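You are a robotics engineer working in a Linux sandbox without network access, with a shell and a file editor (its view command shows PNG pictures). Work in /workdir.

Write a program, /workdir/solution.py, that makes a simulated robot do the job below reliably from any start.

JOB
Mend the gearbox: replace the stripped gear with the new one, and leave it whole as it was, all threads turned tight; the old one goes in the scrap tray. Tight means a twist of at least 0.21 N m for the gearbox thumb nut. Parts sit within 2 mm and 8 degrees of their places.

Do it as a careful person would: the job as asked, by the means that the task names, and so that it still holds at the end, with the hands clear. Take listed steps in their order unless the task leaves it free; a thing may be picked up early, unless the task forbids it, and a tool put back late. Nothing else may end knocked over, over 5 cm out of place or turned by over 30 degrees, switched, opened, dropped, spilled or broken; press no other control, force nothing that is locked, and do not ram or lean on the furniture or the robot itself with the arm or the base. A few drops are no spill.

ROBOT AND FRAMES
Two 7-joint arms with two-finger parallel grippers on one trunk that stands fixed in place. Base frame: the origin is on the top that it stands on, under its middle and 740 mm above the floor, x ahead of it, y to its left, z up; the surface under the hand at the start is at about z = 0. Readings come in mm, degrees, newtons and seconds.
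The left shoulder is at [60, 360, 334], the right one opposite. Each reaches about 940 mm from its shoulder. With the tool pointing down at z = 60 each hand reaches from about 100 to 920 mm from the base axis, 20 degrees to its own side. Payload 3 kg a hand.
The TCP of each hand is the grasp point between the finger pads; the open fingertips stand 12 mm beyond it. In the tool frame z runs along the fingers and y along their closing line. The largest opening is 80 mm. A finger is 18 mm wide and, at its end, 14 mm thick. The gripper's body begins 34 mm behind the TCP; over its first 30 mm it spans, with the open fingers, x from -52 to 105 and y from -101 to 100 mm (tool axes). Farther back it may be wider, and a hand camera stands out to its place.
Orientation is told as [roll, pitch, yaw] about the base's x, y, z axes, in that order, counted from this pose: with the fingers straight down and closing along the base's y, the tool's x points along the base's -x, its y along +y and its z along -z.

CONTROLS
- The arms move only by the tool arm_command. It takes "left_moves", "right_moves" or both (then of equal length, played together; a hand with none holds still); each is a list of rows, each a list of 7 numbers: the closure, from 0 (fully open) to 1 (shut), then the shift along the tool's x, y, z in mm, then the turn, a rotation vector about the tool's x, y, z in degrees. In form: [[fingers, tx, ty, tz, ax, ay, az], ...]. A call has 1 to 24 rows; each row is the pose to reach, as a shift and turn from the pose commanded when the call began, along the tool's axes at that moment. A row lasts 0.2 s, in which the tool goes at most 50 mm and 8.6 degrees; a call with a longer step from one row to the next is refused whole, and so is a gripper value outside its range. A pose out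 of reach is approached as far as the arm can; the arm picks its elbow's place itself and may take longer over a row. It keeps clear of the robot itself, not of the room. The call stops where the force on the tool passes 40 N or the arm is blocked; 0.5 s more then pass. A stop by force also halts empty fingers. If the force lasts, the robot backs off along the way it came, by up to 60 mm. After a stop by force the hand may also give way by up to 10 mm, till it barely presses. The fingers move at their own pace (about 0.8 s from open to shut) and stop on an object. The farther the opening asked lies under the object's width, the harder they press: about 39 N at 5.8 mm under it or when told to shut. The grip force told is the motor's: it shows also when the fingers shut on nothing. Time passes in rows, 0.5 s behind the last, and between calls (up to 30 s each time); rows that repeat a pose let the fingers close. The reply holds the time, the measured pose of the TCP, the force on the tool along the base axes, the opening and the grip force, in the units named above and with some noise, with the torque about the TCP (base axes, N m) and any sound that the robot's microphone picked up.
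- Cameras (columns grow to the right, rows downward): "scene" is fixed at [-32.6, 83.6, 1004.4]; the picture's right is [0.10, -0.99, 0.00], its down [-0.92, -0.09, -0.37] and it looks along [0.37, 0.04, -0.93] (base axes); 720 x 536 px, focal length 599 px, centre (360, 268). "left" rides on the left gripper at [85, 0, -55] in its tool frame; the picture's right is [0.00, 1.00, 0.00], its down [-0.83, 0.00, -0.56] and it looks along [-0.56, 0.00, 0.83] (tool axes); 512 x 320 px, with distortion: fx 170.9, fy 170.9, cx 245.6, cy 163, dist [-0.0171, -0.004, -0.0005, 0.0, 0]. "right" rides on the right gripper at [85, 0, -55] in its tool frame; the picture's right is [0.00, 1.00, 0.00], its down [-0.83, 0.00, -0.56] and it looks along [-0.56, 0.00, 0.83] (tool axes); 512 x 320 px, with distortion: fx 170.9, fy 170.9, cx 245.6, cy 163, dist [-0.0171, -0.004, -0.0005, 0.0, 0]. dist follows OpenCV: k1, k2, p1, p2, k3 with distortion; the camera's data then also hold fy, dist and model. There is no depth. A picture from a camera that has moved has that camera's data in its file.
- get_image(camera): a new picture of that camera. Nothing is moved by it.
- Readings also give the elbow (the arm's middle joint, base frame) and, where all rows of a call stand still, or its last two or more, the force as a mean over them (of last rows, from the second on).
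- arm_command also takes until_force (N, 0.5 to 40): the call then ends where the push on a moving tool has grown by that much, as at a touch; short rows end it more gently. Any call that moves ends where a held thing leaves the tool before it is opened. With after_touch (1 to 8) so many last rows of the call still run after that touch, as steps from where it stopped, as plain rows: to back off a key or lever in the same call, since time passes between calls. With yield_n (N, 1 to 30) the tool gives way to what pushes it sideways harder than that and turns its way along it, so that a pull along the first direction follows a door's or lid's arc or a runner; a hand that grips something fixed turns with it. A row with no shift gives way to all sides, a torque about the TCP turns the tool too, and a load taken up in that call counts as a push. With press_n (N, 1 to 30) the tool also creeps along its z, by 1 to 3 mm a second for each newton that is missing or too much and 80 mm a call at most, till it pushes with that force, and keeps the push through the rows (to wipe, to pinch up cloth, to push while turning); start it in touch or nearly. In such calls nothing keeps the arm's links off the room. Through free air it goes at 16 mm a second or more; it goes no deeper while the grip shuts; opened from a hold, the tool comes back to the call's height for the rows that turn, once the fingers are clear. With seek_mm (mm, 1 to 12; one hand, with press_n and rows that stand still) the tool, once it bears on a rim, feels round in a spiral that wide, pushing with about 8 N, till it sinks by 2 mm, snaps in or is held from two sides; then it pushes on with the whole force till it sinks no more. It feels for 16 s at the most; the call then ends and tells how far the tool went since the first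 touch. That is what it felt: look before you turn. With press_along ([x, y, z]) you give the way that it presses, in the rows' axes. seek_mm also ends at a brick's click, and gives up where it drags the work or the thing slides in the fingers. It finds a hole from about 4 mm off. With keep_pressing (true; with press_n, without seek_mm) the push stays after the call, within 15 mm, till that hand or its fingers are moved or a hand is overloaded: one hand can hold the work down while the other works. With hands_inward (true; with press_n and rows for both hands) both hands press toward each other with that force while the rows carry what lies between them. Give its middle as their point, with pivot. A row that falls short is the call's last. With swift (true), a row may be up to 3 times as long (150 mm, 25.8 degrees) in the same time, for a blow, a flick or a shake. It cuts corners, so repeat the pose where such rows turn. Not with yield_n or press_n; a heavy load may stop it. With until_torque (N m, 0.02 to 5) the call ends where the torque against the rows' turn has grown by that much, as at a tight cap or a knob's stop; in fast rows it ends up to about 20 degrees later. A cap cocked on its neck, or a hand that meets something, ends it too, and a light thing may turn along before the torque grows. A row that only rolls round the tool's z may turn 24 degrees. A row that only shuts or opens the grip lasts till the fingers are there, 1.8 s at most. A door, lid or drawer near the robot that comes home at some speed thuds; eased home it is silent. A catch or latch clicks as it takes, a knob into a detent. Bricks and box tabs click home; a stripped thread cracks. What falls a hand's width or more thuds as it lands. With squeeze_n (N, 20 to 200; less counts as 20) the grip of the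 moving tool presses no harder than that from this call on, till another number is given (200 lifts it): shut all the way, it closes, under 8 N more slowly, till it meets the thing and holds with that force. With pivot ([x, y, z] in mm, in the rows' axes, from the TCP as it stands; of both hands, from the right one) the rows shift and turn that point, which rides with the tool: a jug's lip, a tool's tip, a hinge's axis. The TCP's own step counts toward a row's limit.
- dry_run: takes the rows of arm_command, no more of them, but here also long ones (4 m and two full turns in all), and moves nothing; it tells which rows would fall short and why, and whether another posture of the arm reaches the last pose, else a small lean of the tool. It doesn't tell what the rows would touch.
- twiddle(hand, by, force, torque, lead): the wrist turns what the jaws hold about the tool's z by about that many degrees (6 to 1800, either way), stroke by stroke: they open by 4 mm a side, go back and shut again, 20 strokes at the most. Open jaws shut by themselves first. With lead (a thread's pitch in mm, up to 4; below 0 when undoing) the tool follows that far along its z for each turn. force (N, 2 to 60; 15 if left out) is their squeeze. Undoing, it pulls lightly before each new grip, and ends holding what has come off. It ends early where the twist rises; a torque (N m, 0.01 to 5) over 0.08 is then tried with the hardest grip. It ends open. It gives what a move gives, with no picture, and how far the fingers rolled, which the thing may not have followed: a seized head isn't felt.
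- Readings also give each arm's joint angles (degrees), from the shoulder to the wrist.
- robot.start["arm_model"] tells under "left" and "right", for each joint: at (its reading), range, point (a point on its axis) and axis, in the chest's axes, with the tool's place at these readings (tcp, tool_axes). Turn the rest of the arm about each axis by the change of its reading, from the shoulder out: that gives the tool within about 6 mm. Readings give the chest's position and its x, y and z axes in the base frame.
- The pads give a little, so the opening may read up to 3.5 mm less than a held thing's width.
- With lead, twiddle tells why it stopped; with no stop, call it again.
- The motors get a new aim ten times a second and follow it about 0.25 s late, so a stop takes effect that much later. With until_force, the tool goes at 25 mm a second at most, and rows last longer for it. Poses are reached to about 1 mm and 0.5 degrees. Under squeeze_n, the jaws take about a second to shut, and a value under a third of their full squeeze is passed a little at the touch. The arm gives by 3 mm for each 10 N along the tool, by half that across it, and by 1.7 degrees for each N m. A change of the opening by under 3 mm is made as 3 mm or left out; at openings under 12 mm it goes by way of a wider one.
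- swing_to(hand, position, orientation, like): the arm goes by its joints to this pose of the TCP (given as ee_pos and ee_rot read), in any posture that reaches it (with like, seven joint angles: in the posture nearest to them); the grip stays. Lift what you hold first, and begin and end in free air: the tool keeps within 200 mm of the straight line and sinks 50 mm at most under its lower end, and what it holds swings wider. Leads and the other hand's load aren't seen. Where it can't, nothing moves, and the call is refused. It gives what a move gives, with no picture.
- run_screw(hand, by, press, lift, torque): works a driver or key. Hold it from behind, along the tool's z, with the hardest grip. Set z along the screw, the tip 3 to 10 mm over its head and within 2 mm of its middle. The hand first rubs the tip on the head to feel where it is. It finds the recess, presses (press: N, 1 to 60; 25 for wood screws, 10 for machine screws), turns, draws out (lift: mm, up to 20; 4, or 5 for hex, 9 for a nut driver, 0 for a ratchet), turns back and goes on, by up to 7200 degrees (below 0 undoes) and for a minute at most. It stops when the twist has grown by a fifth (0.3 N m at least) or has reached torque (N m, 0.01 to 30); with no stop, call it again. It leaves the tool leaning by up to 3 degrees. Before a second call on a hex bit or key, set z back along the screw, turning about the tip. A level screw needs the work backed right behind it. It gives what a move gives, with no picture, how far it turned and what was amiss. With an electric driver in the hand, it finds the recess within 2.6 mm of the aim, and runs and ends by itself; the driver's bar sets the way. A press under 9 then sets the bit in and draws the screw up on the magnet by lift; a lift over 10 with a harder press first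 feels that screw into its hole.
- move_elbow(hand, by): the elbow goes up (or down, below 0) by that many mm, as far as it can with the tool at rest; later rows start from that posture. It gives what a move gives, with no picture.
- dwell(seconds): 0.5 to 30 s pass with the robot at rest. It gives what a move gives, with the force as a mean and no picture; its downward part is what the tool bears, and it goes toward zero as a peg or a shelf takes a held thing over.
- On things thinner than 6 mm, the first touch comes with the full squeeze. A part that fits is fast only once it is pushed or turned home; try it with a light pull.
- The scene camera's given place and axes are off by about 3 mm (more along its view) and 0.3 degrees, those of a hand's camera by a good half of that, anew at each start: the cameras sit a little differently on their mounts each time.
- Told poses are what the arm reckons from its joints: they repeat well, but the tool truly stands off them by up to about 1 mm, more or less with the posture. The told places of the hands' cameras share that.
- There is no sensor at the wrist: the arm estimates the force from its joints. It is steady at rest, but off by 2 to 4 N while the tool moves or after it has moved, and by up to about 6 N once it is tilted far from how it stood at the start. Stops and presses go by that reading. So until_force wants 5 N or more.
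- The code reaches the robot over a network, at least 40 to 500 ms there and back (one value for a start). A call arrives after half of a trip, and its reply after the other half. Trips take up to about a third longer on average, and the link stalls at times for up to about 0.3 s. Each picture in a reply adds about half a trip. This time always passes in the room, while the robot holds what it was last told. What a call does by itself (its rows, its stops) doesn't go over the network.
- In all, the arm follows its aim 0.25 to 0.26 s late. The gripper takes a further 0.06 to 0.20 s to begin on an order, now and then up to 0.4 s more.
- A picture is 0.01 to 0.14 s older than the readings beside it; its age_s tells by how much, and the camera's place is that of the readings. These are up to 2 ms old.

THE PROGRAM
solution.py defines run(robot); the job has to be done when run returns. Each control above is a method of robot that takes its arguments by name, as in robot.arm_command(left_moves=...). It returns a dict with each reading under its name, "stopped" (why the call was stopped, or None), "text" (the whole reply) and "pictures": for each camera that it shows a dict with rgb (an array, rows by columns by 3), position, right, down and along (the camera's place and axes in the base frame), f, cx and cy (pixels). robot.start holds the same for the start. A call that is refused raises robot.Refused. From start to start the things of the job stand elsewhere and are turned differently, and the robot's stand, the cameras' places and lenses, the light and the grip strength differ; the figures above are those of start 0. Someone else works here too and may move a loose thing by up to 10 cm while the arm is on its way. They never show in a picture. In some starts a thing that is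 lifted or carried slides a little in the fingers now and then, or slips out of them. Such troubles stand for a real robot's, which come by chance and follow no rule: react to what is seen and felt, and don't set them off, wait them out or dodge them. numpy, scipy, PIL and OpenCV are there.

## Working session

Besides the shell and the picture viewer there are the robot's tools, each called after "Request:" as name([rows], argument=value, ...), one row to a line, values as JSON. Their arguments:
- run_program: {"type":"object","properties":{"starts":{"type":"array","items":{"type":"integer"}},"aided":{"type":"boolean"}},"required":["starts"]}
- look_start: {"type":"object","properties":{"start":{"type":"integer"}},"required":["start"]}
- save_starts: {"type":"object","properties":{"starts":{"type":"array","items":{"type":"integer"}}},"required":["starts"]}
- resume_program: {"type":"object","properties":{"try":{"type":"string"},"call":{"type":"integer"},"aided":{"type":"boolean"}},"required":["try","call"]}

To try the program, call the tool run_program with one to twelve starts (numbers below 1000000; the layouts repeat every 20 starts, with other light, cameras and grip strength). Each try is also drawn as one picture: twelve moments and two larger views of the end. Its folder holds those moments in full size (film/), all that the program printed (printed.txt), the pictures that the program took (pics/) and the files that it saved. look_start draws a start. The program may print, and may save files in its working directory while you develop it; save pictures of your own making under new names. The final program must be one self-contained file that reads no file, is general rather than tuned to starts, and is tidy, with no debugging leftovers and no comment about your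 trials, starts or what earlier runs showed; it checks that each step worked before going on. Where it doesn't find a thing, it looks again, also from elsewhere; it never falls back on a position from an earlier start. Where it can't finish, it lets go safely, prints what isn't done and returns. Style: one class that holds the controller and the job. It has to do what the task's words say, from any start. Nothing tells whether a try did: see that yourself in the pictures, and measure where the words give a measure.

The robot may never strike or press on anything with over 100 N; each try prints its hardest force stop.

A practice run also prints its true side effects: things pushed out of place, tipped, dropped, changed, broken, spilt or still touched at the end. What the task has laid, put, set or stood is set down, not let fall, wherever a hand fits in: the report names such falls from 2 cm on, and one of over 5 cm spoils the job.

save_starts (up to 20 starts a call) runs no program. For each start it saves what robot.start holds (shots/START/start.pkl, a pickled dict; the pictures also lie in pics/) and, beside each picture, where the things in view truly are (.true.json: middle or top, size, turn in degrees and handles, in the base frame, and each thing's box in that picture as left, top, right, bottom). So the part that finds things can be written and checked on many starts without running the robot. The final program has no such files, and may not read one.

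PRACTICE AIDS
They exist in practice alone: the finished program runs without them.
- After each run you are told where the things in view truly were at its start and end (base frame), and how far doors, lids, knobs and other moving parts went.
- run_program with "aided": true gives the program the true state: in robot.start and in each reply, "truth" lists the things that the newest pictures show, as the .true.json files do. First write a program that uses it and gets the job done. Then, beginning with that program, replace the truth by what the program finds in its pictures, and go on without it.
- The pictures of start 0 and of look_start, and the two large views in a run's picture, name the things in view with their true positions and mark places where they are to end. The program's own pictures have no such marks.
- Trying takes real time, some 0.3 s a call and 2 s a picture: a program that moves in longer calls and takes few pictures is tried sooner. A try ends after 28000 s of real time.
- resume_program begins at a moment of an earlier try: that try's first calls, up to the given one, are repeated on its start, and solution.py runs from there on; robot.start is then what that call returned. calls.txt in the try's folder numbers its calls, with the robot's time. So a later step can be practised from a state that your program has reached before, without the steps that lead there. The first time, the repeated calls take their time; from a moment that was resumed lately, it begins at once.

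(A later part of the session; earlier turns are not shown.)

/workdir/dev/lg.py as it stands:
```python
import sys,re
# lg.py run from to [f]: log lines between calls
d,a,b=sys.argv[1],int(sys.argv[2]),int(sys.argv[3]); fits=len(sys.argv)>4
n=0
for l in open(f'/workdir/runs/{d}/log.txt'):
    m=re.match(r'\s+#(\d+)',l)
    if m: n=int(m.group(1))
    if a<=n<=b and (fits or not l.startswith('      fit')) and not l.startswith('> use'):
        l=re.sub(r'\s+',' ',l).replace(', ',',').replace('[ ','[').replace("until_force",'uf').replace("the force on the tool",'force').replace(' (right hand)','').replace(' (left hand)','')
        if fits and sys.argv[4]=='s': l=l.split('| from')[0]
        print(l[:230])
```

```bash
cd /workdir; python dev/lg.py 025_start46 255 325 f | sed -e 's/| from.*//' | cut -c1-150; ls runs/025_start46/pics | tr '\n' ' '
```

```text
 #255 t470 r n1 [254.5 -37.5 85.3] [0.0,0.0,142.8] F [-2.6,1.5,0.6] Tz 0.31 w 36.5 Ey -285 lat -35 
 #256 t471 r n1 [254.6 -37.2 86.3] [0.1,0.0,142.8] F [-1.1,-0.5,3.5] Tz 0.22 w 27.0 Ey -285 lat -34 
 #257 t472 r n1 [254.7 -37.2 86.3] [0.1,0.0,132.6] F [-1.6,-0.3,1.1] Tz 0.27 w 27.0 Ey -284 lat -32 
 #258 t473 r n1 [254.7 -37.2 86.3] [0.1,0.0,123.0] F [-1.2,-0.6,4.3] Tz 0.14 w 27.0 Ey -283 lat -30 
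 #259 t474 r n1 [254.6 -37. 86.3] [0.0,-0.1,113.1] F [-2.8,1.6,-0.1] Tz 0.28 w 27.0 Ey -282 lat -28 
 #260 t474 r n1 [254.7 -37.2 86.2] [0.0,-0.1,103.1] F [-0.8,0.4,1.4] Tz 0.25 w 26.5 Ey -282 lat -27 
 #261 t475 r n1 [254.7 -37.1 86.2] [0.0,-0.1,93.3] F [0.1,0.8,1.9] Tz 0.47 w 26.5 Ey -281 lat -26 
 #262 t476 r n1 [254.7 -36.9 86.2] [-0.1,-0.1,90.6] F [-1.2,1.2,2.1] Tz 0.62 w 26.5 Ey -281 lat -26 
 #263 t477 r n1 [254.7 -36.8 86.2] [-0.1,-0.2,87.6] F [-1.2,5.8,0.5] Tz 0.55 w 26.7 Ey -280 lat -25 
 #264 t478 r n1 [254.7 -36.9 86.1] [-0.1,-0.2,84.5] F [-0.1,1.3,1.3] Tz 0.5 w 26.7 Ey -280 lat -25 
 #265 t479 r n1 [254.8 -36.7 86.1] [-0.1,-0.2,81.3] F [0.2,0.7,-1.0] Tz 0.5 w 27.0 Ey -280 lat -25 
 #266 t480 r n1 [255. -37. 86.1] [-0.1,-0.2,78.4] F [-1.0,1.1,2.2] Tz 0.4 w 27.0 Ey -280 lat -24 
 #267 t481 r n1 [255. -37.4 86.1] [-0.2,0.0,75.2] F [-1.1,0.0,1.9] Tz 0.37 w 27.0 Ey -279 lat -23 
 #268 t482 r n1 [255. -37.4 86. ] [-0.1,0.0,64.8] F [-1.6,0.0,2.6] Tz 0.19 w 26.5 Ey -279 lat -22 
 #269 t483 r n1 [255. -37.5 86. ] [-0.1,0.0,55.2] F [2.1,-0.3,1.7] Tz 0.53 w 26.7 Ey -278 lat -21 
 #270 t484 r n1 [255.1 -37.4 86. ] [0.0,0.0,52.5] F [0.6,0.3,1.3] Tz 0.58 w 27.0 Ey -278 lat -21 
 #271 t484 r n1 [254.8 -37.4 86. ] [-0.1,0.0,49.3] F [-1.3,1.1,1.3] Tz 0.61 w 27.0 Ey -278 lat -21 
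 #272 t485 r n1 [254.8 -37.3 86. ] [0.0,0.0,46.3] F [-0.6,0.4,0.3] Tz 0.54 w 27.0 Ey -278 lat -20 
 #273 t486 r n1 [254.8 -37.3 86. ] [0.0,0.0,43.2] F [-2.2,0.0,0.5] Tz 0.42 w 27.0 Ey -277 lat -20 
 #274 t487 r n1 [254.8 -37.3 85.9] [0.0,0.0,40.1] F [-0.2,0.5,1.4] Tz 0.4 w 27.0 Ey -277 lat -20 
 #275 t488 r n1 [254.8 -37.4 85.9] [0.0,0.0,30.2] F [0.0,0.4,0.3] Tz 0.38 w 26.5 Ey -277 lat -19 
 #276 t489 r n1 [254.8 -37.4 85.9] [0.0,0.0,20.2] F [-1.6,0.5,0.5] Tz 0.47 w 27.0 Ey -276 lat -17 
 #277 t490 r n1 [254.8 -37.4 85.9] [0.0,0.0,17.4] F [-1.2,0.8,0.2] Tz 0.44 w 27.0 Ey -276 lat -17 
 #278 t491 r n1 [254.8 -37.4 85.9] [0.0,0.0,14.1] F [-1.4,0.8,1.2] Tz 0.31 w 27.0 Ey -276 lat -17 
 #279 t492 r n1 [254.7 -37.4 85.8] [0.0,0.0,3.7] F [-1.6,1.6,1.1] Tz 0.11 w 26.7 Ey -275 lat -16 
 #280 t492 r n1 [254.6 -37.4 85.8] [0.0,0.0,-5.6] F [-2.4,1.2,1.6] Tz 0.45 w 26.7 Ey -275 lat -15 
 #281 t493 r n1 [254.5 -37.4 85.8] [0.0,0.0,-16.1] F [-2.7,0.1,2.4] Tz 0.36 w 27.0 Ey -274 lat -14 
 #282 t494 r n1 [254.3 -37.2 85.8] [0.0,0.0,-26.4] F [-0.5,1.4,0.2] Tz 0.23 w 26.7 Ey -274 lat -14 
 #283 t495 r n1 [254.3 -37.2 85.7] [0.0,0.0,-26.4] F [-0.4,0.6,0.2] Tz 0.28 w 36.5 Ey -274 lat -14 
 #284 t498 r n11 [254.5 -37.2 85.9] [0.0,-0.1,161.1] F [-1.4,1.2,0.4] Tz 0.08 w 36.5 Ey -289 lat -41 
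 #285 t499 r n1 [254.7 -37.3 85.8] [0.0,-0.1,158.0] F [-0.8,0.8,0.4] Tz 0.09 w 36.5 Ey -289 lat -41 
 #286 t500 r n1 [254.5 -37.2 85.8] [0.0,-0.1,155.2] F [-1.0,-0.1,1.6] Tz 0.18 w 36.5 Ey -288 lat -40 
 #287 t501 r n1 [254.4 -37.2 85.7] [0.0,-0.1,152.0] F [-0.7,-0.1,1.9] Tz 0.14 w 36.5 Ey -288 lat -39 
 #288 t502 r n1 [254.7 -37.4 85.6] [0.0,-0.1,149.1] F [-1.8,1.0,0.5] Tz 0.1 w 36.5 Ey -287 lat -39 
 #289 t503 r n1 [254.5 -37.4 85.6] [0.0,-0.1,146.2] F [-1.4,0.3,0.7] Tz 0.17 w 36.5 Ey -287 lat -38 
 #290 t504 r n1 [254.4 -37.3 85.5] [0.0,-0.1,143.0] F [-0.2,0.7,1.0] Tz 0.1 w 36.5 Ey -286 lat -37 
 #291 t505 r n1 [254.5 -37.3 85.5] [0.0,-0.1,143.1] F [-0.5,0.6,1.3] Tz 0.11 w 26.7 Ey -286 lat -37 
 #292 t506 r n1 [254.4 -37.2 85.4] [0.0,-0.1,133.5] F [-2.3,0.5,0.6] Tz 0.31 w 27.0 Ey -285 lat -35 
 #293 t507 r n1 [254.6 -37.3 85.6] [-0.1,-0.2,123.0] F [-2.5,1.9,-0.3] Tz 0.05 w 26.7 Ey -284 lat -33 
 #294 t508 r n1 [254.5 -36.9 85.5] [-0.1,-0.2,113.7] F [-0.2,0.7,0.5] Tz 0.68 w 26.7 Ey -283 lat -31 
 #295 t509 r n1 [254.7 -37.4 85.5] [-0.1,-0.2,111.0] F [-1.0,3.7,0.2] Tz 0.48 w 27.0 Ey -283 lat -30 
 #296 t510 r n1 [254.7 -37.4 85.5] [-0.1,-0.2,107.9] F [-1.4,0.0,0.4] Tz 0.57 w 27.0 Ey -283 lat -30 
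 #297 t511 r n1 [254.6 -37.2 85.4] [0.0,-0.3,104.5] F [-1.7,1.5,-0.2] Tz 0.62 w 27.0 Ey -282 lat -30 
 #298 t512 r n1 [254.6 -37.2 85.4] [0.0,-0.2,103.9] F [-1.9,0.8,-0.8] Tz 0.47 w 36.2 Ey -282 lat -30 
> locate thumb nut 
 #299 t514 r n7 [262.7 -14.4 120.4] [-0.1,0.0,71.1] F [-1.8,0.3,-0.5] Tz 0.13 w 36.2 Ey -288 lat -6 
 #300 look right w 36.2 tcp [262.7,-14.4,120.4] 
 fit gearbox 1 q 0.59 [254.9 -38.2 1.3] yaw 89.9 tilt 0.0 
> survey 
 #301 t518 r n10 [349.6 -49.2 330.1] [0.1,19.9,0.0] F [-3.0,0.4,-0.1] Tz 0.15 w 36.2 Ey -316 lat 43 
 #302 look right w 36.2 tcp [349.6,-49.2,330.1] 
 fit gearbox 1 q 0.58 [253. -38.3 0. ] yaw 90.4 tilt 0.0 
!! MISHAP the gearbox is not where it was 
> tighten 
> bring thumb nut gearbox 
> locate thumb nut 
> survey thumb nut 
 #303 t521 r n1 [349.6 -50.5 329.6] [0.0,20.1,0.1] F [-2.8,0.8,1.3] Tz 0.24 w 36.2 Ey -316 lat 42 
 #304 look right w 36.2 tcp [349.6,-50.5,329.6] 
 fit gearbox 1 q 0.64 [253.2 -38.6 0. ] yaw 90.2 tilt 0.0 
 #305 t527 r n10 [270.1 25.5 120.1] [0.1,0.2,72.9] F [-1.9,1.0,0.0] Tz 0.36 w 36.2 Ey -280 lat -42 
 #306 look right w 36.2 tcp [270.1,25.5,120.1] 
 fit gearbox 1 q 0.84 [254.5 -38. 0. ] yaw 90.1 tilt 0.1 
 fit thumb nut 1 q 0.80 [254.4 -37.8 70.5] yaw 90.1 tilt 0.4 
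> survey thumb nut 
 #307 t530 r n10 [349.8 -49.5 330.5] [0.2,19.6,-0.2] F [-2.2,1.1,1.5] Tz 0.1 w 36.2 Ey -314 lat 47 
 #308 look right w 36.2 tcp [349.8,-49.5,330.5] 
 fit gearbox 1 q 0.60 [253.2 -38.5 0. ] yaw 90.1 tilt 0.0 
 #309 t535 r n6 [348.8 120.9 328.6] [-0.6,20.2,0.1] F [-1.6,0.4,2.0] Tz 0.14 w 36.2 Ey -279 lat -60 
 #310 look right w 36.2 tcp [348.8,120.9,328.6] 
 fit gearbox 1 q 0.71 [252.4 -38.3 -0. ] yaw 90.8 tilt 0.0 
 #311 t542 r n11 [246. -51.6 120. ] [0.2,-0.4,70.0] F [-1.3,-0.6,0.7] Tz 0.09 w 36.2 Ey -296 lat 31 
 #312 look right w 36.2 tcp [246.0,-51.6,120.0] 
 fit gearbox 1 q 0.88 [255.1 -37.9 -0. ] yaw 90.0 tilt 0.2 
 fit thumb nut 1 q 0.86 [255. -37.9 70.7] yaw 90.0 tilt 0.6 
> survey thumb nut 
 #313 t545 r n10 [350.2 -48.8 329.6] [-0.1,20.0,-0.3] F [-1.1,1.0,1.2] Tz 0.24 w 36.2 Ey -304 lat 56 
 #314 look right w 36.2 tcp [350.2,-48.8,329.6] 
 fit gearbox 1 q 0.62 [252.9 -38.6 0. ] yaw 90.6 tilt 0.0 
 #315 t550 r n6 [349.3 119.8 329.5] [0.0,19.8,0.3] F [-0.9,1.6,1.6] Tz 0.22 w 36.2 Ey -290 lat -74 
 #316 look right w 36.2 tcp [349.3,119.8,329.5] 
 fit gearbox 1 q 0.78 [253.2 -38.6 -0. ] yaw 90.7 tilt 0.0 
 #317 t556 r n8 [399.1 -130.9 330.4] [0.2,20.3,0.0] F [-1.7,0.2,1.8] Tz 0.11 w 36.2 Ey -307 lat 53 
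 #318 look right w 36.2 tcp [399.1,-130.9,330.4] 
 fit gearbox 1 q 0.53 [253.6 -39.3 0. ] yaw 90.0 tilt 0.0 
 #319 t562 r n6 [299.9 20.5 329.2] [-0.4,19.9,-0.3] F [-1.4,1.3,1.1] Tz 0.23 w 36.2 Ey -293 lat 60 
 #320 look right w 36.2 tcp [299.9,20.5,329.2] 
 fit gearbox 1 q 0.71 [254.2 -38.4 0. ] yaw 89.7 tilt 0.0 
!! MISHAP the thumb nut is not to be seen 
> tighten 
> bring thumb nut gearbox 
> locate thumb nut 
 #321 t568 r n11 [262.5 -14.2 120.1] [0.0,-0.1,71.1] F [-1.8,0.7,1.9] Tz 0.11 w 36.2 Ey -290 lat -10 
 #322 look right w 36.2 tcp [262.5,-14.2,120.1] 
 fit gearbox 1 q 0.94 [254.6 -37.9 0. ] yaw 90.1 tilt 1.5 
 fit thumb nut 1 q 0.94 [254.6 -37.8 70.7] yaw 90.1 tilt 2.7 
 = [254.6 -37.9 70.6] yaw 0.1 tilt 2.7 mid [254.6 -37.9 77.6] TRUE [] 
> reach_for thumb nut 
 = [254.6 -37.9 85.1] turn -11 lean [-0. 0.] play 8 w 28 bonus 0 strain 1 of 24 
 #323 t569 r n1 [262.9 -14.2 120.2] [0.1,-0.1,70.9] F [-1.9,0.7,2.0] Tz 0.14 w 36.2 Ey -290 lat -10 
 #324 t570 r n2 [254.8 -37.8 119.7] [0.1,0.1,59.9] F [-1.2,1.2,0.5] Tz 0.15 w 36.2 Ey -288 lat 24 
 #325 t571 r n2 {'uf': 14} [254.4 -37.4 110.4] [0.0,0.1,60.1] F [-2.1,0.6,1.5] Tz 0.2 w 36.2 Ey -289 lat 4 
000_left.json 000_left.png 000_right.json 000_right.png 000_scene.json 000_scene.png 004_right.json 004_right.png 007_right.json 007_right.png 009_right.json 009_right.png 012_right.json 012_right.png 014_right.json 014_right.png 019_right.json 019_right.png 064_right.json 064_right.png 075_right.json 075_right.png 077_right.json 077_right.png 082_right.json 082_right.png 094_right.json 094_right.png 097_right.json 097_right.png 101_right.json 101_right.png 109_right.json 109_right.png 117_right.json 117_right.png 121_left.json 121_left.png 124_left.json 124_left.png 126_left.json 126_left.png 128_left.json 128_left.png 134_left.json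 134_left.png 144_left.json 144_left.png 151_left.json 151_left.png 157_right.json 157_right.png 161_right.json 161_right.png 171_right.json 171_right.png 177_right.json 177_right.png 179_right.json 179_right.png 183_right.json 183_right.png 191_right.json 191_right.png 199_right.json 199_right.png 224_right.json 224_right.png 226_right.json 226_right.png 230_right.json 230_right.png 345_right.json 345_right.png 347_right.json 347_right.png 349_right.json 349_right.png 352_right.json 352_right.png 354_right.json 354_right.png 356_right.json 356_right.png 358_right.json 358_right.png 360_right.json 360_right.png 362_right.json 362_right.png 365_right.json 365_right.png 367_right.json 367_right.png 369_right.json 369_right.png 373_right.json 373_right.png 398_right.json 398_right.png 400_right.json 400_right.png 404_right.json 404_right.png 413_right.json 413_right.png 417_right.json 417_right.png 425_right.json 425_right.png 429_right.json 429_right.png 438_right.json 438_right.png 440_right.json 440_right.png 442_right.json 442_right.png 446_right.json 446_right.png 448_right.json 448_right.png 
```

```bash
cd /workdir; for s in 57 42; do grep "fit gearbox\|calibrate\|!!\|look" runs/025_start$s/log.txt | grep -B1 "fit gearbox\|!!" | grep -v "^--" | sed -e 's/tilt 0.0//g; s/| from.*yaw [-0-9.]*//; s/  */ /g' | paste -sd' ' | sed -e 's/ #/\n#/g' | cut -c1-230 | tail -n +8; done; grep -h "fit gearbox 3" runs/025_*/log.txt | sed -e 's/| from.*tilt [-0-9.]*//' | awk 'NR%2==0'
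```

```text
#59 look right w 30.0 tcp [314.9, 27.7, 100.9]  fit gearbox 1 q 0.91 [314.2 26.7 1.2] yaw 62.3  
#74 look right w 30.9 tcp [324.0, 48.2, 120.3]  fit gearbox 1 q 0.99 [314.4 25.9 1.2] yaw 62.3  
#78 look right w 30.9 tcp [314.2, 26.1, 90.0]  fit gearbox 1 q 0.90 [314.2 27.2 1.2] yaw 62.3  
#99 look left w 80.1 tcp [287.3, 5.3, 119.2]  fit gearbox 3 q 0.87 [313.9 26.8 0.5] yaw 62.3 [0.22, 1.53, -2.04, 0.03, 0.07, 0.06]  fit gearbox 3 q 0.87 [313.9 26.8 -0. ] yaw 62.3 [0.22, 1.25, -1.61, 0.03, 0.07, 0.06] 
#111 look left w 22.5 tcp [312.8, 27.4, 120.1]  fit gearbox 1 q 0.91 [314. 27.2 -0. ] yaw 62.3  
#120 look left w 30.6 tcp [325.5, 4.3, 120.1]  fit gearbox 1 q 0.82 [314.3 26.9 -0. ] yaw 62.3  
#135 look right w 25.2 tcp [313.9, 27.9, 107.0]  fit gearbox 1 q 0.55 [314.1 25.8 -0. ] yaw 62.6  
#137 look right w 25.2 tcp [349.7, -49.9, 331.0]  fit gearbox 1 q 0.68 [314.1 26.4 0. ] yaw 61.9  !! MISHAP the gearbox is not where it was 
#159 look right w 25.2 tcp [315.0, 25.4, 108.3]  fit gearbox 1 q 0.60 [314.4 25.7 0. ] yaw 62.4  
#165 look right w 31.2 tcp [323.0, 50.0, 119.9]  fit gearbox 1 q 0.78 [314.2 27.4 0. ] yaw 62.3  
#178 look right w 27.0 tcp [314.3, 28.2, 110.3]  fit gearbox 1 q 0.57 [312.3 26.6 0. ] yaw 62.5  
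#180 look right w 27.0 tcp [350.4, -50.8, 330.1]  fit gearbox 1 q 0.72 [313.9 26.6 0. ] yaw 62.1  !! MISHAP the gearbox is not where it was 
#203 look right w 26.4 tcp [313.9, 26.5, 110.6]  fit gearbox 1 q 0.61 [312.2 26.5 0. ] yaw 62.6  
#209 look right w 35.4 tcp [313.8, 27.2, 93.3]  fit gearbox 1 q 0.51 [313.7 26.1 0. ] yaw 63.0  
#233 look right w 35.7 tcp [312.4, 26.5, 84.9]  fit gearbox 1 q 0.56 [313.2 27.8 0. ] yaw 63.1  
#243 look right w 36.0 tcp [311.8, 26.2, 85.2]  fit gearbox 1 q 0.60 [314.9 24.8 0. ] yaw 58.1  
#246 look right w 36.0 tcp [324.5, 47.7, 120.3]  fit gearbox 1 q 0.82 [315.3 24.8 0. ] yaw 57.8  
#250 look right w 36.0 tcp [314.8, 24.4, 109.9]  fit gearbox 1 q 0.59 [313.5 24.7 0. ] yaw 58.0  
#252 look right w 36.0 tcp [351.5, -49.6, 330.5]  fit gearbox 1 q 0.72 [314.9 24.2 0. ] yaw 57.5  !! MISHAP the gearbox is not where it was 
#254 look right w 36.0 tcp [322.7, 46.5, 118.6]  fit gearbox 1 q 0.76 [315.3 25.3 0. ] yaw 57.7  
#258 look right w 36.0 tcp [314.9, 24.9, 109.8]  fit gearbox 1 q 0.61 [313.5 24.6 0. ] yaw 57.7  
#274 look right w 35.7 tcp [322.0, 46.7, 120.7]  fit gearbox 1 q 0.84 [315.3 24.9 0. ] yaw 57.8 
#60 look right w 30.4 tcp [305.4, -88.1, 99.5]  fit gearbox 1 q 0.82 [304.7 -88.1 0. ] yaw 90.3  
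#75 look right w 30.8 tcp [316.0, -66.3, 119.3]  fit gearbox 1 q 0.91 [304.8 -88.3 0. ] yaw 90.3  
#79 look right w 30.8 tcp [304.4, -88.2, 89.6]  fit gearbox 1 q 0.79 [304.3 -87.6 0. ] yaw 90.3  
#103 look left w 80.0 tcp [274.4, -105.5, 120.5]  fit gearbox 3 q 0.94 [304.1 -87.8 -0.7] yaw 90.4 [0.3, 0.85, -2.52, 0.05, 0.08, 0.03]  fit gearbox 3 q 0.94 [304.1 -87.8 -1.3] yaw 90.4 [0.3, 0.53, -2.04, 0.06, 0.08, 0.03] 
#115 look left w 23.0 tcp [304.5, -87.9, 120.4]  fit gearbox 1 q 0.99 [304. -88.2 -1.3] yaw 90.2  
#122 look left w 31.0 tcp [310.9, -112.1, 120.5]  fit gearbox 1 q 0.92 [303.7 -88.1 -1.3] yaw 90.2  
#139 look right w 25.1 tcp [304.9, -87.8, 106.9]  fit gearbox 1 q 0.56 [305.4 -88.4 -1.3] yaw 90.2  
#141 look right w 25.1 tcp [349.5, -50.1, 330.1]  fit gearbox 1 q 0.70 [304.6 -88.4 0. ] yaw 90.4  !! MISHAP the gearbox is not where it was 
#163 look right w 24.8 tcp [304.4, -88.1, 108.7]  fit gearbox 1 q 0.84 [304.8 -88.2 0. ] yaw 90.4  
#170 look right w 30.8 tcp [317.3, -65.6, 120.0]  fit gearbox 1 q 0.94 [304.4 -87.9 0. ] yaw 90.4  
#183 look right w 26.5 tcp [304.5, -88.0, 110.9]  fit gearbox 1 q 0.88 [304.5 -88. 0. ] yaw 90.4  
#188 look right w 35.5 tcp [303.9, -87.6, 93.0]  fit gearbox 1 q 0.89 [304.2 -88.2 0. ] yaw 90.3  
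#212 look right w 35.8 tcp [303.7, -87.7, 84.5]  fit gearbox 1 q 0.77 [304.4 -88. 0. ] yaw 90.3  
#214 look right w 35.8 tcp [316.9, -66.5, 120.3]  fit gearbox 1 q 0.88 [304.4 -88.1 0. ] yaw 90.4  
#218 look right w 35.8 tcp [303.8, -87.4, 110.8]  fit gearbox 1 q 0.87 [304.4 -88.3 0. ] yaw 90.5  
#263 look right w 35.9 tcp [317.2, -67.4, 120.9]  fit gearbox 1 q 0.88 [304.8 -88.3 0. ] yaw 90.4 
      fit gearbox 3 q 0.92 [311.9  15.3  -0. ] yaw 91.6 tilt 0.0  [-2.0, 1.68, 0.8, 0.08, 0.08, 0.08]
      fit gearbox 3 q 0.93 [311.2  15.   -0. ] yaw 91.8 tilt 0.0  [1.2, -0.62, -0.85, -0.19, -0.02, -0.05]
      fit gearbox 3 q 0.91 [305.1 -87.9   0. ] yaw 90.0 tilt 0.0  [-0.29, -1.0, -0.55, -0.12, -0.04, -0.02]
      fit gearbox 3 q 0.94 [304.1 -87.8  -1.3] yaw 90.4 tilt 0.0  [0.3, 0.53, -2.04, 0.06, 0.08, 0.03]
      fit gearbox 3 q 0.91 [202.6  12.8   0.6] yaw 74.6 tilt 0.0  [-0.79, 0.11, 1.42, 0.02, -0.14, -0.08]
      fit gearbox 3 q 0.89 [202.2  12.6   1.4] yaw 74.4 tilt 0.0  [2.32, 1.55, 2.62, 0.05, 0.09, 0.01]
      fit gearbox 3 q 0.92 [255.3 -38.1  -0. ] yaw 89.7 tilt 0.0  [-0.95, -0.45, -0.44, -0.21, -0.04, 0.01]
      fit gearbox 3 q 0.97 [255.1 -38.1   1.3] yaw 89.7 tilt 0.0  [-1.24, -1.05, 1.65, 0.02, -0.19, -0.09]
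      fit gearbox 3 q 0.93 [305.8  11.9  -1. ] yaw 89.6 tilt 0.0  [1.57, -1.15, -2.78, -0.15, 0.16, 0.05]
      fit gearbox 3 q 0.94 [304.9  12.4  -0.8] yaw 90.0 tilt 0.0  [-0.28, -1.88, -0.93, 0.05, -0.04, -0.03]
      fit gearbox 3 q 0.91 [196.4  91.6   0.4] yaw 66.3 tilt 0.0  [-2.01, -0.23, 0.75, -0.32, -0.08, -0.02]
      fit gearbox 3 q 0.91 [235.2 150.4   0.1] yaw 74.7 tilt 0.0  [0.33, 0.7, 0.57, -0.2, 0.1, 0.07]
      fit gearbox 3 q 0.97 [292.3 -61.   -0.8] yaw 43.3 tilt 0.0  [2.68, 0.78, -1.22, 0.05, 0.13, 0.04]
      fit gearbox 3 q 0.91 [293.1 -60.6  -1.1] yaw 43.1 tilt 0.0  [0.39, 0.61, 0.35, 0.33, -0.01, 0.0]
      fit gearbox 3 q 0.96 [305.1 112.   -0.4] yaw 90.1 tilt 0.0  [-1.75, -1.61, -1.82, -0.24, -0.16, -0.03]
      fit gearbox 3 q 0.94 [314.1  26.8   1.2] yaw 62.4 tilt 0.0  [1.82, 0.68, 2.96, -0.16, 0.08, 0.01]
      fit gearbox 3 q 0.87 [313.9  26.8  -0. ] yaw 62.3 tilt 0.0  [0.22, 1.25, -1.61, 0.03, 0.07, 0.06]
      fit gearbox 3 q 0.95 [ 307.8 -130.3    0.1] yaw 98.9 tilt 0.0  [1.45, 1.32, 1.0, -0.13, 0.12, 0.05]
      fit gearbox 3 q 0.88 [ 306.9 -130.8   -0.2] yaw 99.6 tilt 0.0  [-0.01, 0.69, -0.17, 0.0, 0.03, 0.04]
      fit gearbox 3 q 0.94 [257.   93.9   0.7] yaw 72.7 tilt 0.0  [2.44, 0.8, 1.76, -0.03, 0.07, -0.01]
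      fit gearbox 3 q 0.96 [256.   94.8   0.7] yaw 72.8 tilt 0.0  [-0.51, -0.22, -0.27, 0.06, -0.01, -0.0]
```

```bash
cd /workdir; python dev/lg.py 025_start51 112 140 f | sed -e 's/| from.*//' | cut -c1-260; grep "#126" runs/025_start51/log.txt
```

```text
 #112 t217 r n8 {'press_n': 5} [235.4 150.4 71.8] [0.1,0.1,108.5] F [-2.2,2.7,2.1] Tz -0.04 w 23.0 Ey -168 lat -12 
 #113 t219 r n8 {'uf': 7} [235.5 150.4 63.7] [0.1,0.2,108.1] F [-0.6,0.8,0.0] Tz 0.01 w 23.0 Ey -163 lat -13 stopped in row 8: force changed by as much as was asked 
 #114 t220 r n1 [235.6 150. 63.5] [0.1,0.2,108.6] F [-0.5,1.1,-0.7] Tz 0.0 w 31.2 Ey -163 lat -13 
> bring new gear gearbox 
> locate new gear 
 #115 t222 r n7 [238.4 175.8 119.5] [0.3,0.2,83.0] F [1.0,-0.8,-0.5] Tz -0.05 w 31.2 Ey -179 lat -6 
 #116 look right w 31.2 tcp [238.4,175.8,119.5] 
 fit gearbox 1 q 0.93 [235. 150.3 0.1] yaw 74.7 tilt 0.0 
 fit new gear 1 q 0.90 [235.1 150.3 41. ] yaw 76.7 tilt 0.5 
 = [235. 150.3 41. ] yaw -163.3 tilt 0.0 mid [235. 150.3 52. ] TRUE [] 
> bring bridge bar gearbox 
> locate bridge bar 
 #117 t224 r n6 [398.9 202.9 121.3] [-0.3,-0.3,70.6] F [-0.2,0.5,0.2] Tz -0.05 w 31.2 Ey -148 lat 6 
 #118 look right w 31.2 tcp [398.9,202.9,121.3] 
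 fit bridge bar 1 q 1.00 [390.1 179.6 0.8] yaw 105.1 tilt 0.7 
 fit bridge bar 1 q 0.24 [365.6 172.7 2.2] yaw 104.8 tilt 0.1 
 fit bridge bar 1 q 0.26 [414.4 185.5 2.1] yaw 104.7 tilt 0.0 
 = [390.1 179.6 0.8] yaw 105.1 tilt 0.7 mid [390.2 179.6 4.8] TRUE [] 
> pick bridge bar 
> reach_for bridge bar 
 = [390.2 179.7 12.8] turn -55 lean [0.6 -0.3] play 14 w 26 bonus 150 strain 3 of 844 
 #119 t226 r n1 [398.9 202.9 121.2] [-0.2,-0.2,70.6] F [-0.3,0.6,0.6] Tz 0.03 w 40.2 Ey -147 lat 6 
 #120 t228 r n7 [389.3 180.4 120.1] [-0.1,0.4,14.9] F [0.4,0.7,-0.3] Tz -0.05 w 40.2 Ey -148 lat 28 
 #121 t232 r n17 {'uf': 14} [390.6 179.4 37.7] [-0.3,0.9,15.2] F [1.0,-0.2,-0.5] Tz 0.05 w 40.2 Ey -116 lat 32 
 #122 look right w 40.2 tcp [390.6,179.4,37.7] 
 fit bridge bar 2 q 0.96 [390.2 180.3 0.1] yaw 104.6 tilt 0.7 
 fit bridge bar 1 q 1.00 [390. 180.4 0.4] yaw 104.7 tilt 0.5 
 #123 t233 r n1 [389.4 179.8 37.8] [0.0,-0.1,14.7] F [0.2,-0.9,-0.2] Tz 0.01 w 40.2 Ey -115 lat 34 
 #124 t234 r n1 [390.5 180.3 36.7] [0.0,0.0,14.7] F [0.0,-0.6,-0.3] Tz 0.05 w 40.2 Ey -115 lat 33 
 #125 t237 r n11 {'uf': 8} [390.7 181. 12.4] [0.0,0.0,14.7] F [0.3,0.2,0.3] Tz 0.13 w 40.2 Ey -106 lat 33 
 #126 t237 r n1 [390.1 180.1 12.4] [-0.1,0.0,14.7] F [0.5,0.3,-0.1] Tz -0.03 w 33.5 Ey -107 lat 33 stopped in row 1: force passed its limit at 40 N (the readings are from after the stop) 
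!! MISHAP the fingers did not close well on the bridge bar 
 #127 t238 r n1 [390.1 180.1 12.3] [-0.1,0.0,14.7] F [0.4,0.4,0.0] Tz -0.04 w 41.7 Ey -107 lat 33 
 #128 t240 r n4 [389.9 180. 24.2] [-0.1,-0.1,14.7] F [0.9,-0.1,0.2] Tz -0.05 w 41.7 Ey -111 lat 33 
> bring bridge bar gearbox 
> locate bridge bar 
 #129 t242 r n11 [399.5 203.6 119.5] [0.1,0.3,70.9] F [0.3,0.5,0.3] Tz -0.1 w 41.7 Ey -147 lat 5 
 #130 look right w 41.7 tcp [399.5,203.6,119.5] 
 #131 t245 r n12 [365.3 187.5 121.2] [-0.4,0.2,165.2] F [0.6,0.6,0.5] Tz -0.01 w 41.7 Ey -180 lat -38 
 #132 look right w 41.7 tcp [365.3,187.5,121.2] 
 #133 t250 r n22 [415.3 180.8 119.4] [-0.1,0.3,0.6] F [-0.7,0.7,0.5] Tz 0.02 w 41.7 Ey -139 lat 36 
 #134 look right w 41.7 tcp [415.3,180.8,119.4] 
> search_askew bridge bar 
 fit bridge bar 3 q 0.95 [390.2 180.2 8.5] yaw 122.6 tilt 177.6 
 fit bridge bar 3 q 0.97 [390.1 180.4 8.8] yaw 34.0 tilt 179.2 
 fit bridge bar 3 q 0.98 [390.1 180.4 0.7] yaw -75.2 tilt 0.6 
 fit bridge bar 3 q 0.92 [390.1 180.1 8.6] yaw -68.8 tilt 175.1 
 fit bridge bar 3 q 0.94 [390. 180.6 0.6] yaw -75.4 tilt 3.6 
 fit bridge bar 3 q 0.96 [390.2 180.3 8.7] yaw -35.0 tilt 178.5 
 fit bridge bar 3 q 0.97 [390.1 180.3 8.7] yaw 131.8 tilt 178.6 
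 fit bridge bar 3 q 0.41 [401.9 183.1 8.8] yaw 115.8 tilt 173.3 
 fit bridge bar 3 q 0.92 [389.9 180.8 0.7] yaw 104.6 tilt 5.2 
 fit bridge bar 3 q 0.41 [378.6 177.1 9. ] yaw -75.8 tilt 175.8 
 fit bridge bar 3 q 0.96 [390.1 180.3 0.9] yaw 104.8 tilt 0.4 
 fit bridge bar 3 q 0.31 [414.7 186.5 1.6] yaw 104.6 tilt 2.1 
 fit bridge bar 3 q 0.29 [365.1 173.5 1.7] yaw 104.8 tilt 1.4 
 fit bridge bar 3 q 0.96 [390.1 180.3 8.9] yaw -72.0 tilt 179.6 
 fit bridge bar 3 q 0.31 [414.7 186.7 9.4] yaw -165.3 tilt 179.9 
 fit bridge bar 3 q 0.29 [365. 173.7 9.7] yaw -20.7 tilt 179.4 
 fit bridge bar 3 q 0.95 [390.2 180.2 8.6] yaw 122.1 tilt 177.5 
 fit bridge bar 3 q 0.97 [390.2 180.3 8.6] yaw 151.5 tilt 178.9 
 fit bridge bar 3 q 0.97 [390.1 180.5 0.6] yaw -75.2 tilt 1.3 
 fit bridge bar 3 q 0.94 [390.2 180.2 8.6] yaw -64.5 tilt 176.8 
 fit bridge bar 3 q 0.95 [390. 180.6 0.6] yaw -75.3 tilt 2.6 
 fit bridge bar 3 q 0.97 [390.2 180.3 8.6] yaw -40.1 tilt 178.6 
 fit bridge bar 3 q 0.97 [390.2 180.3 8.6] yaw 139.8 tilt 178.6 
 fit bridge bar 3 q 0.41 [401.9 183.2 8.8] yaw 122.8 tilt 175.6 
 fit bridge bar 3 q 0.93 [390. 180.6 0.6] yaw 104.6 tilt 3.3 
 fit bridge bar 3 q 0.35 [378.7 177.1 9.1] yaw -66.9 tilt 177.0 
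 = [390.1 180.4 0.6] yaw 104.8 tilt 1.1 mid [390.1 180.4 4.6] TRUE [] 
> pick bridge bar 
> reach_for bridge bar 
 = [390.2 180.3 12.6] turn -56 lean [0.4 1. ] play 14 w 26 bonus 150 strain 3 of 844 
 #135 t264 r n1 [415.4 180.7 119.5] [-0.1,0.3,0.8] F [-0.6,0.6,0.5] Tz -0.02 w 41.7 Ey -139 lat 36 
 #136 t265 r n2 [390.1 179.8 120. ] [0.8,0.1,14.9] F [-0.3,-0.3,0.0] Tz -0.19 w 41.7 Ey -149 lat 27 
 #137 t269 r n17 {'uf': 14} [389.9 179.8 37. ] [1.1,0.6,14.4] F [-0.1,0.4,0.6] Tz 0.05 w 41.7 Ey -119 lat 27 
 #138 look right w 41.7 tcp [389.9,179.8,37.0] 
 fit bridge bar 4 q 0.96 [390.1 180.6 0.6] yaw 104.6 tilt 0.2 
 fit bridge bar 1 q 1.00 [390. 180.7 0.7] yaw 104.7 tilt 0.3 
 #139 t270 r n1 [390.5 180.6 38.2] [0.2,0.3,14.4] F [0.5,0.5,0.0] Tz 0.12 w 41.7 Ey -117 lat 30 
 #140 t273 r n11 {'uf': 8} [390.6 180. 12.6] [0.2,0.3,14.4] F [0.8,0.1,0.9] Tz 0.0 w 41.7 Ey -109 lat 29 
   #126 t237 r n1  [390.1 180.1  12.4] [-0.1, 0.0, 14.7] F [0.5, 0.3, -0.1] Tz -0.03 w 33.5 Ey -107 lat 33 stopped in row 1 (right hand): the force on the tool passed its limit at 40 N (the readings are from after the stop)
```

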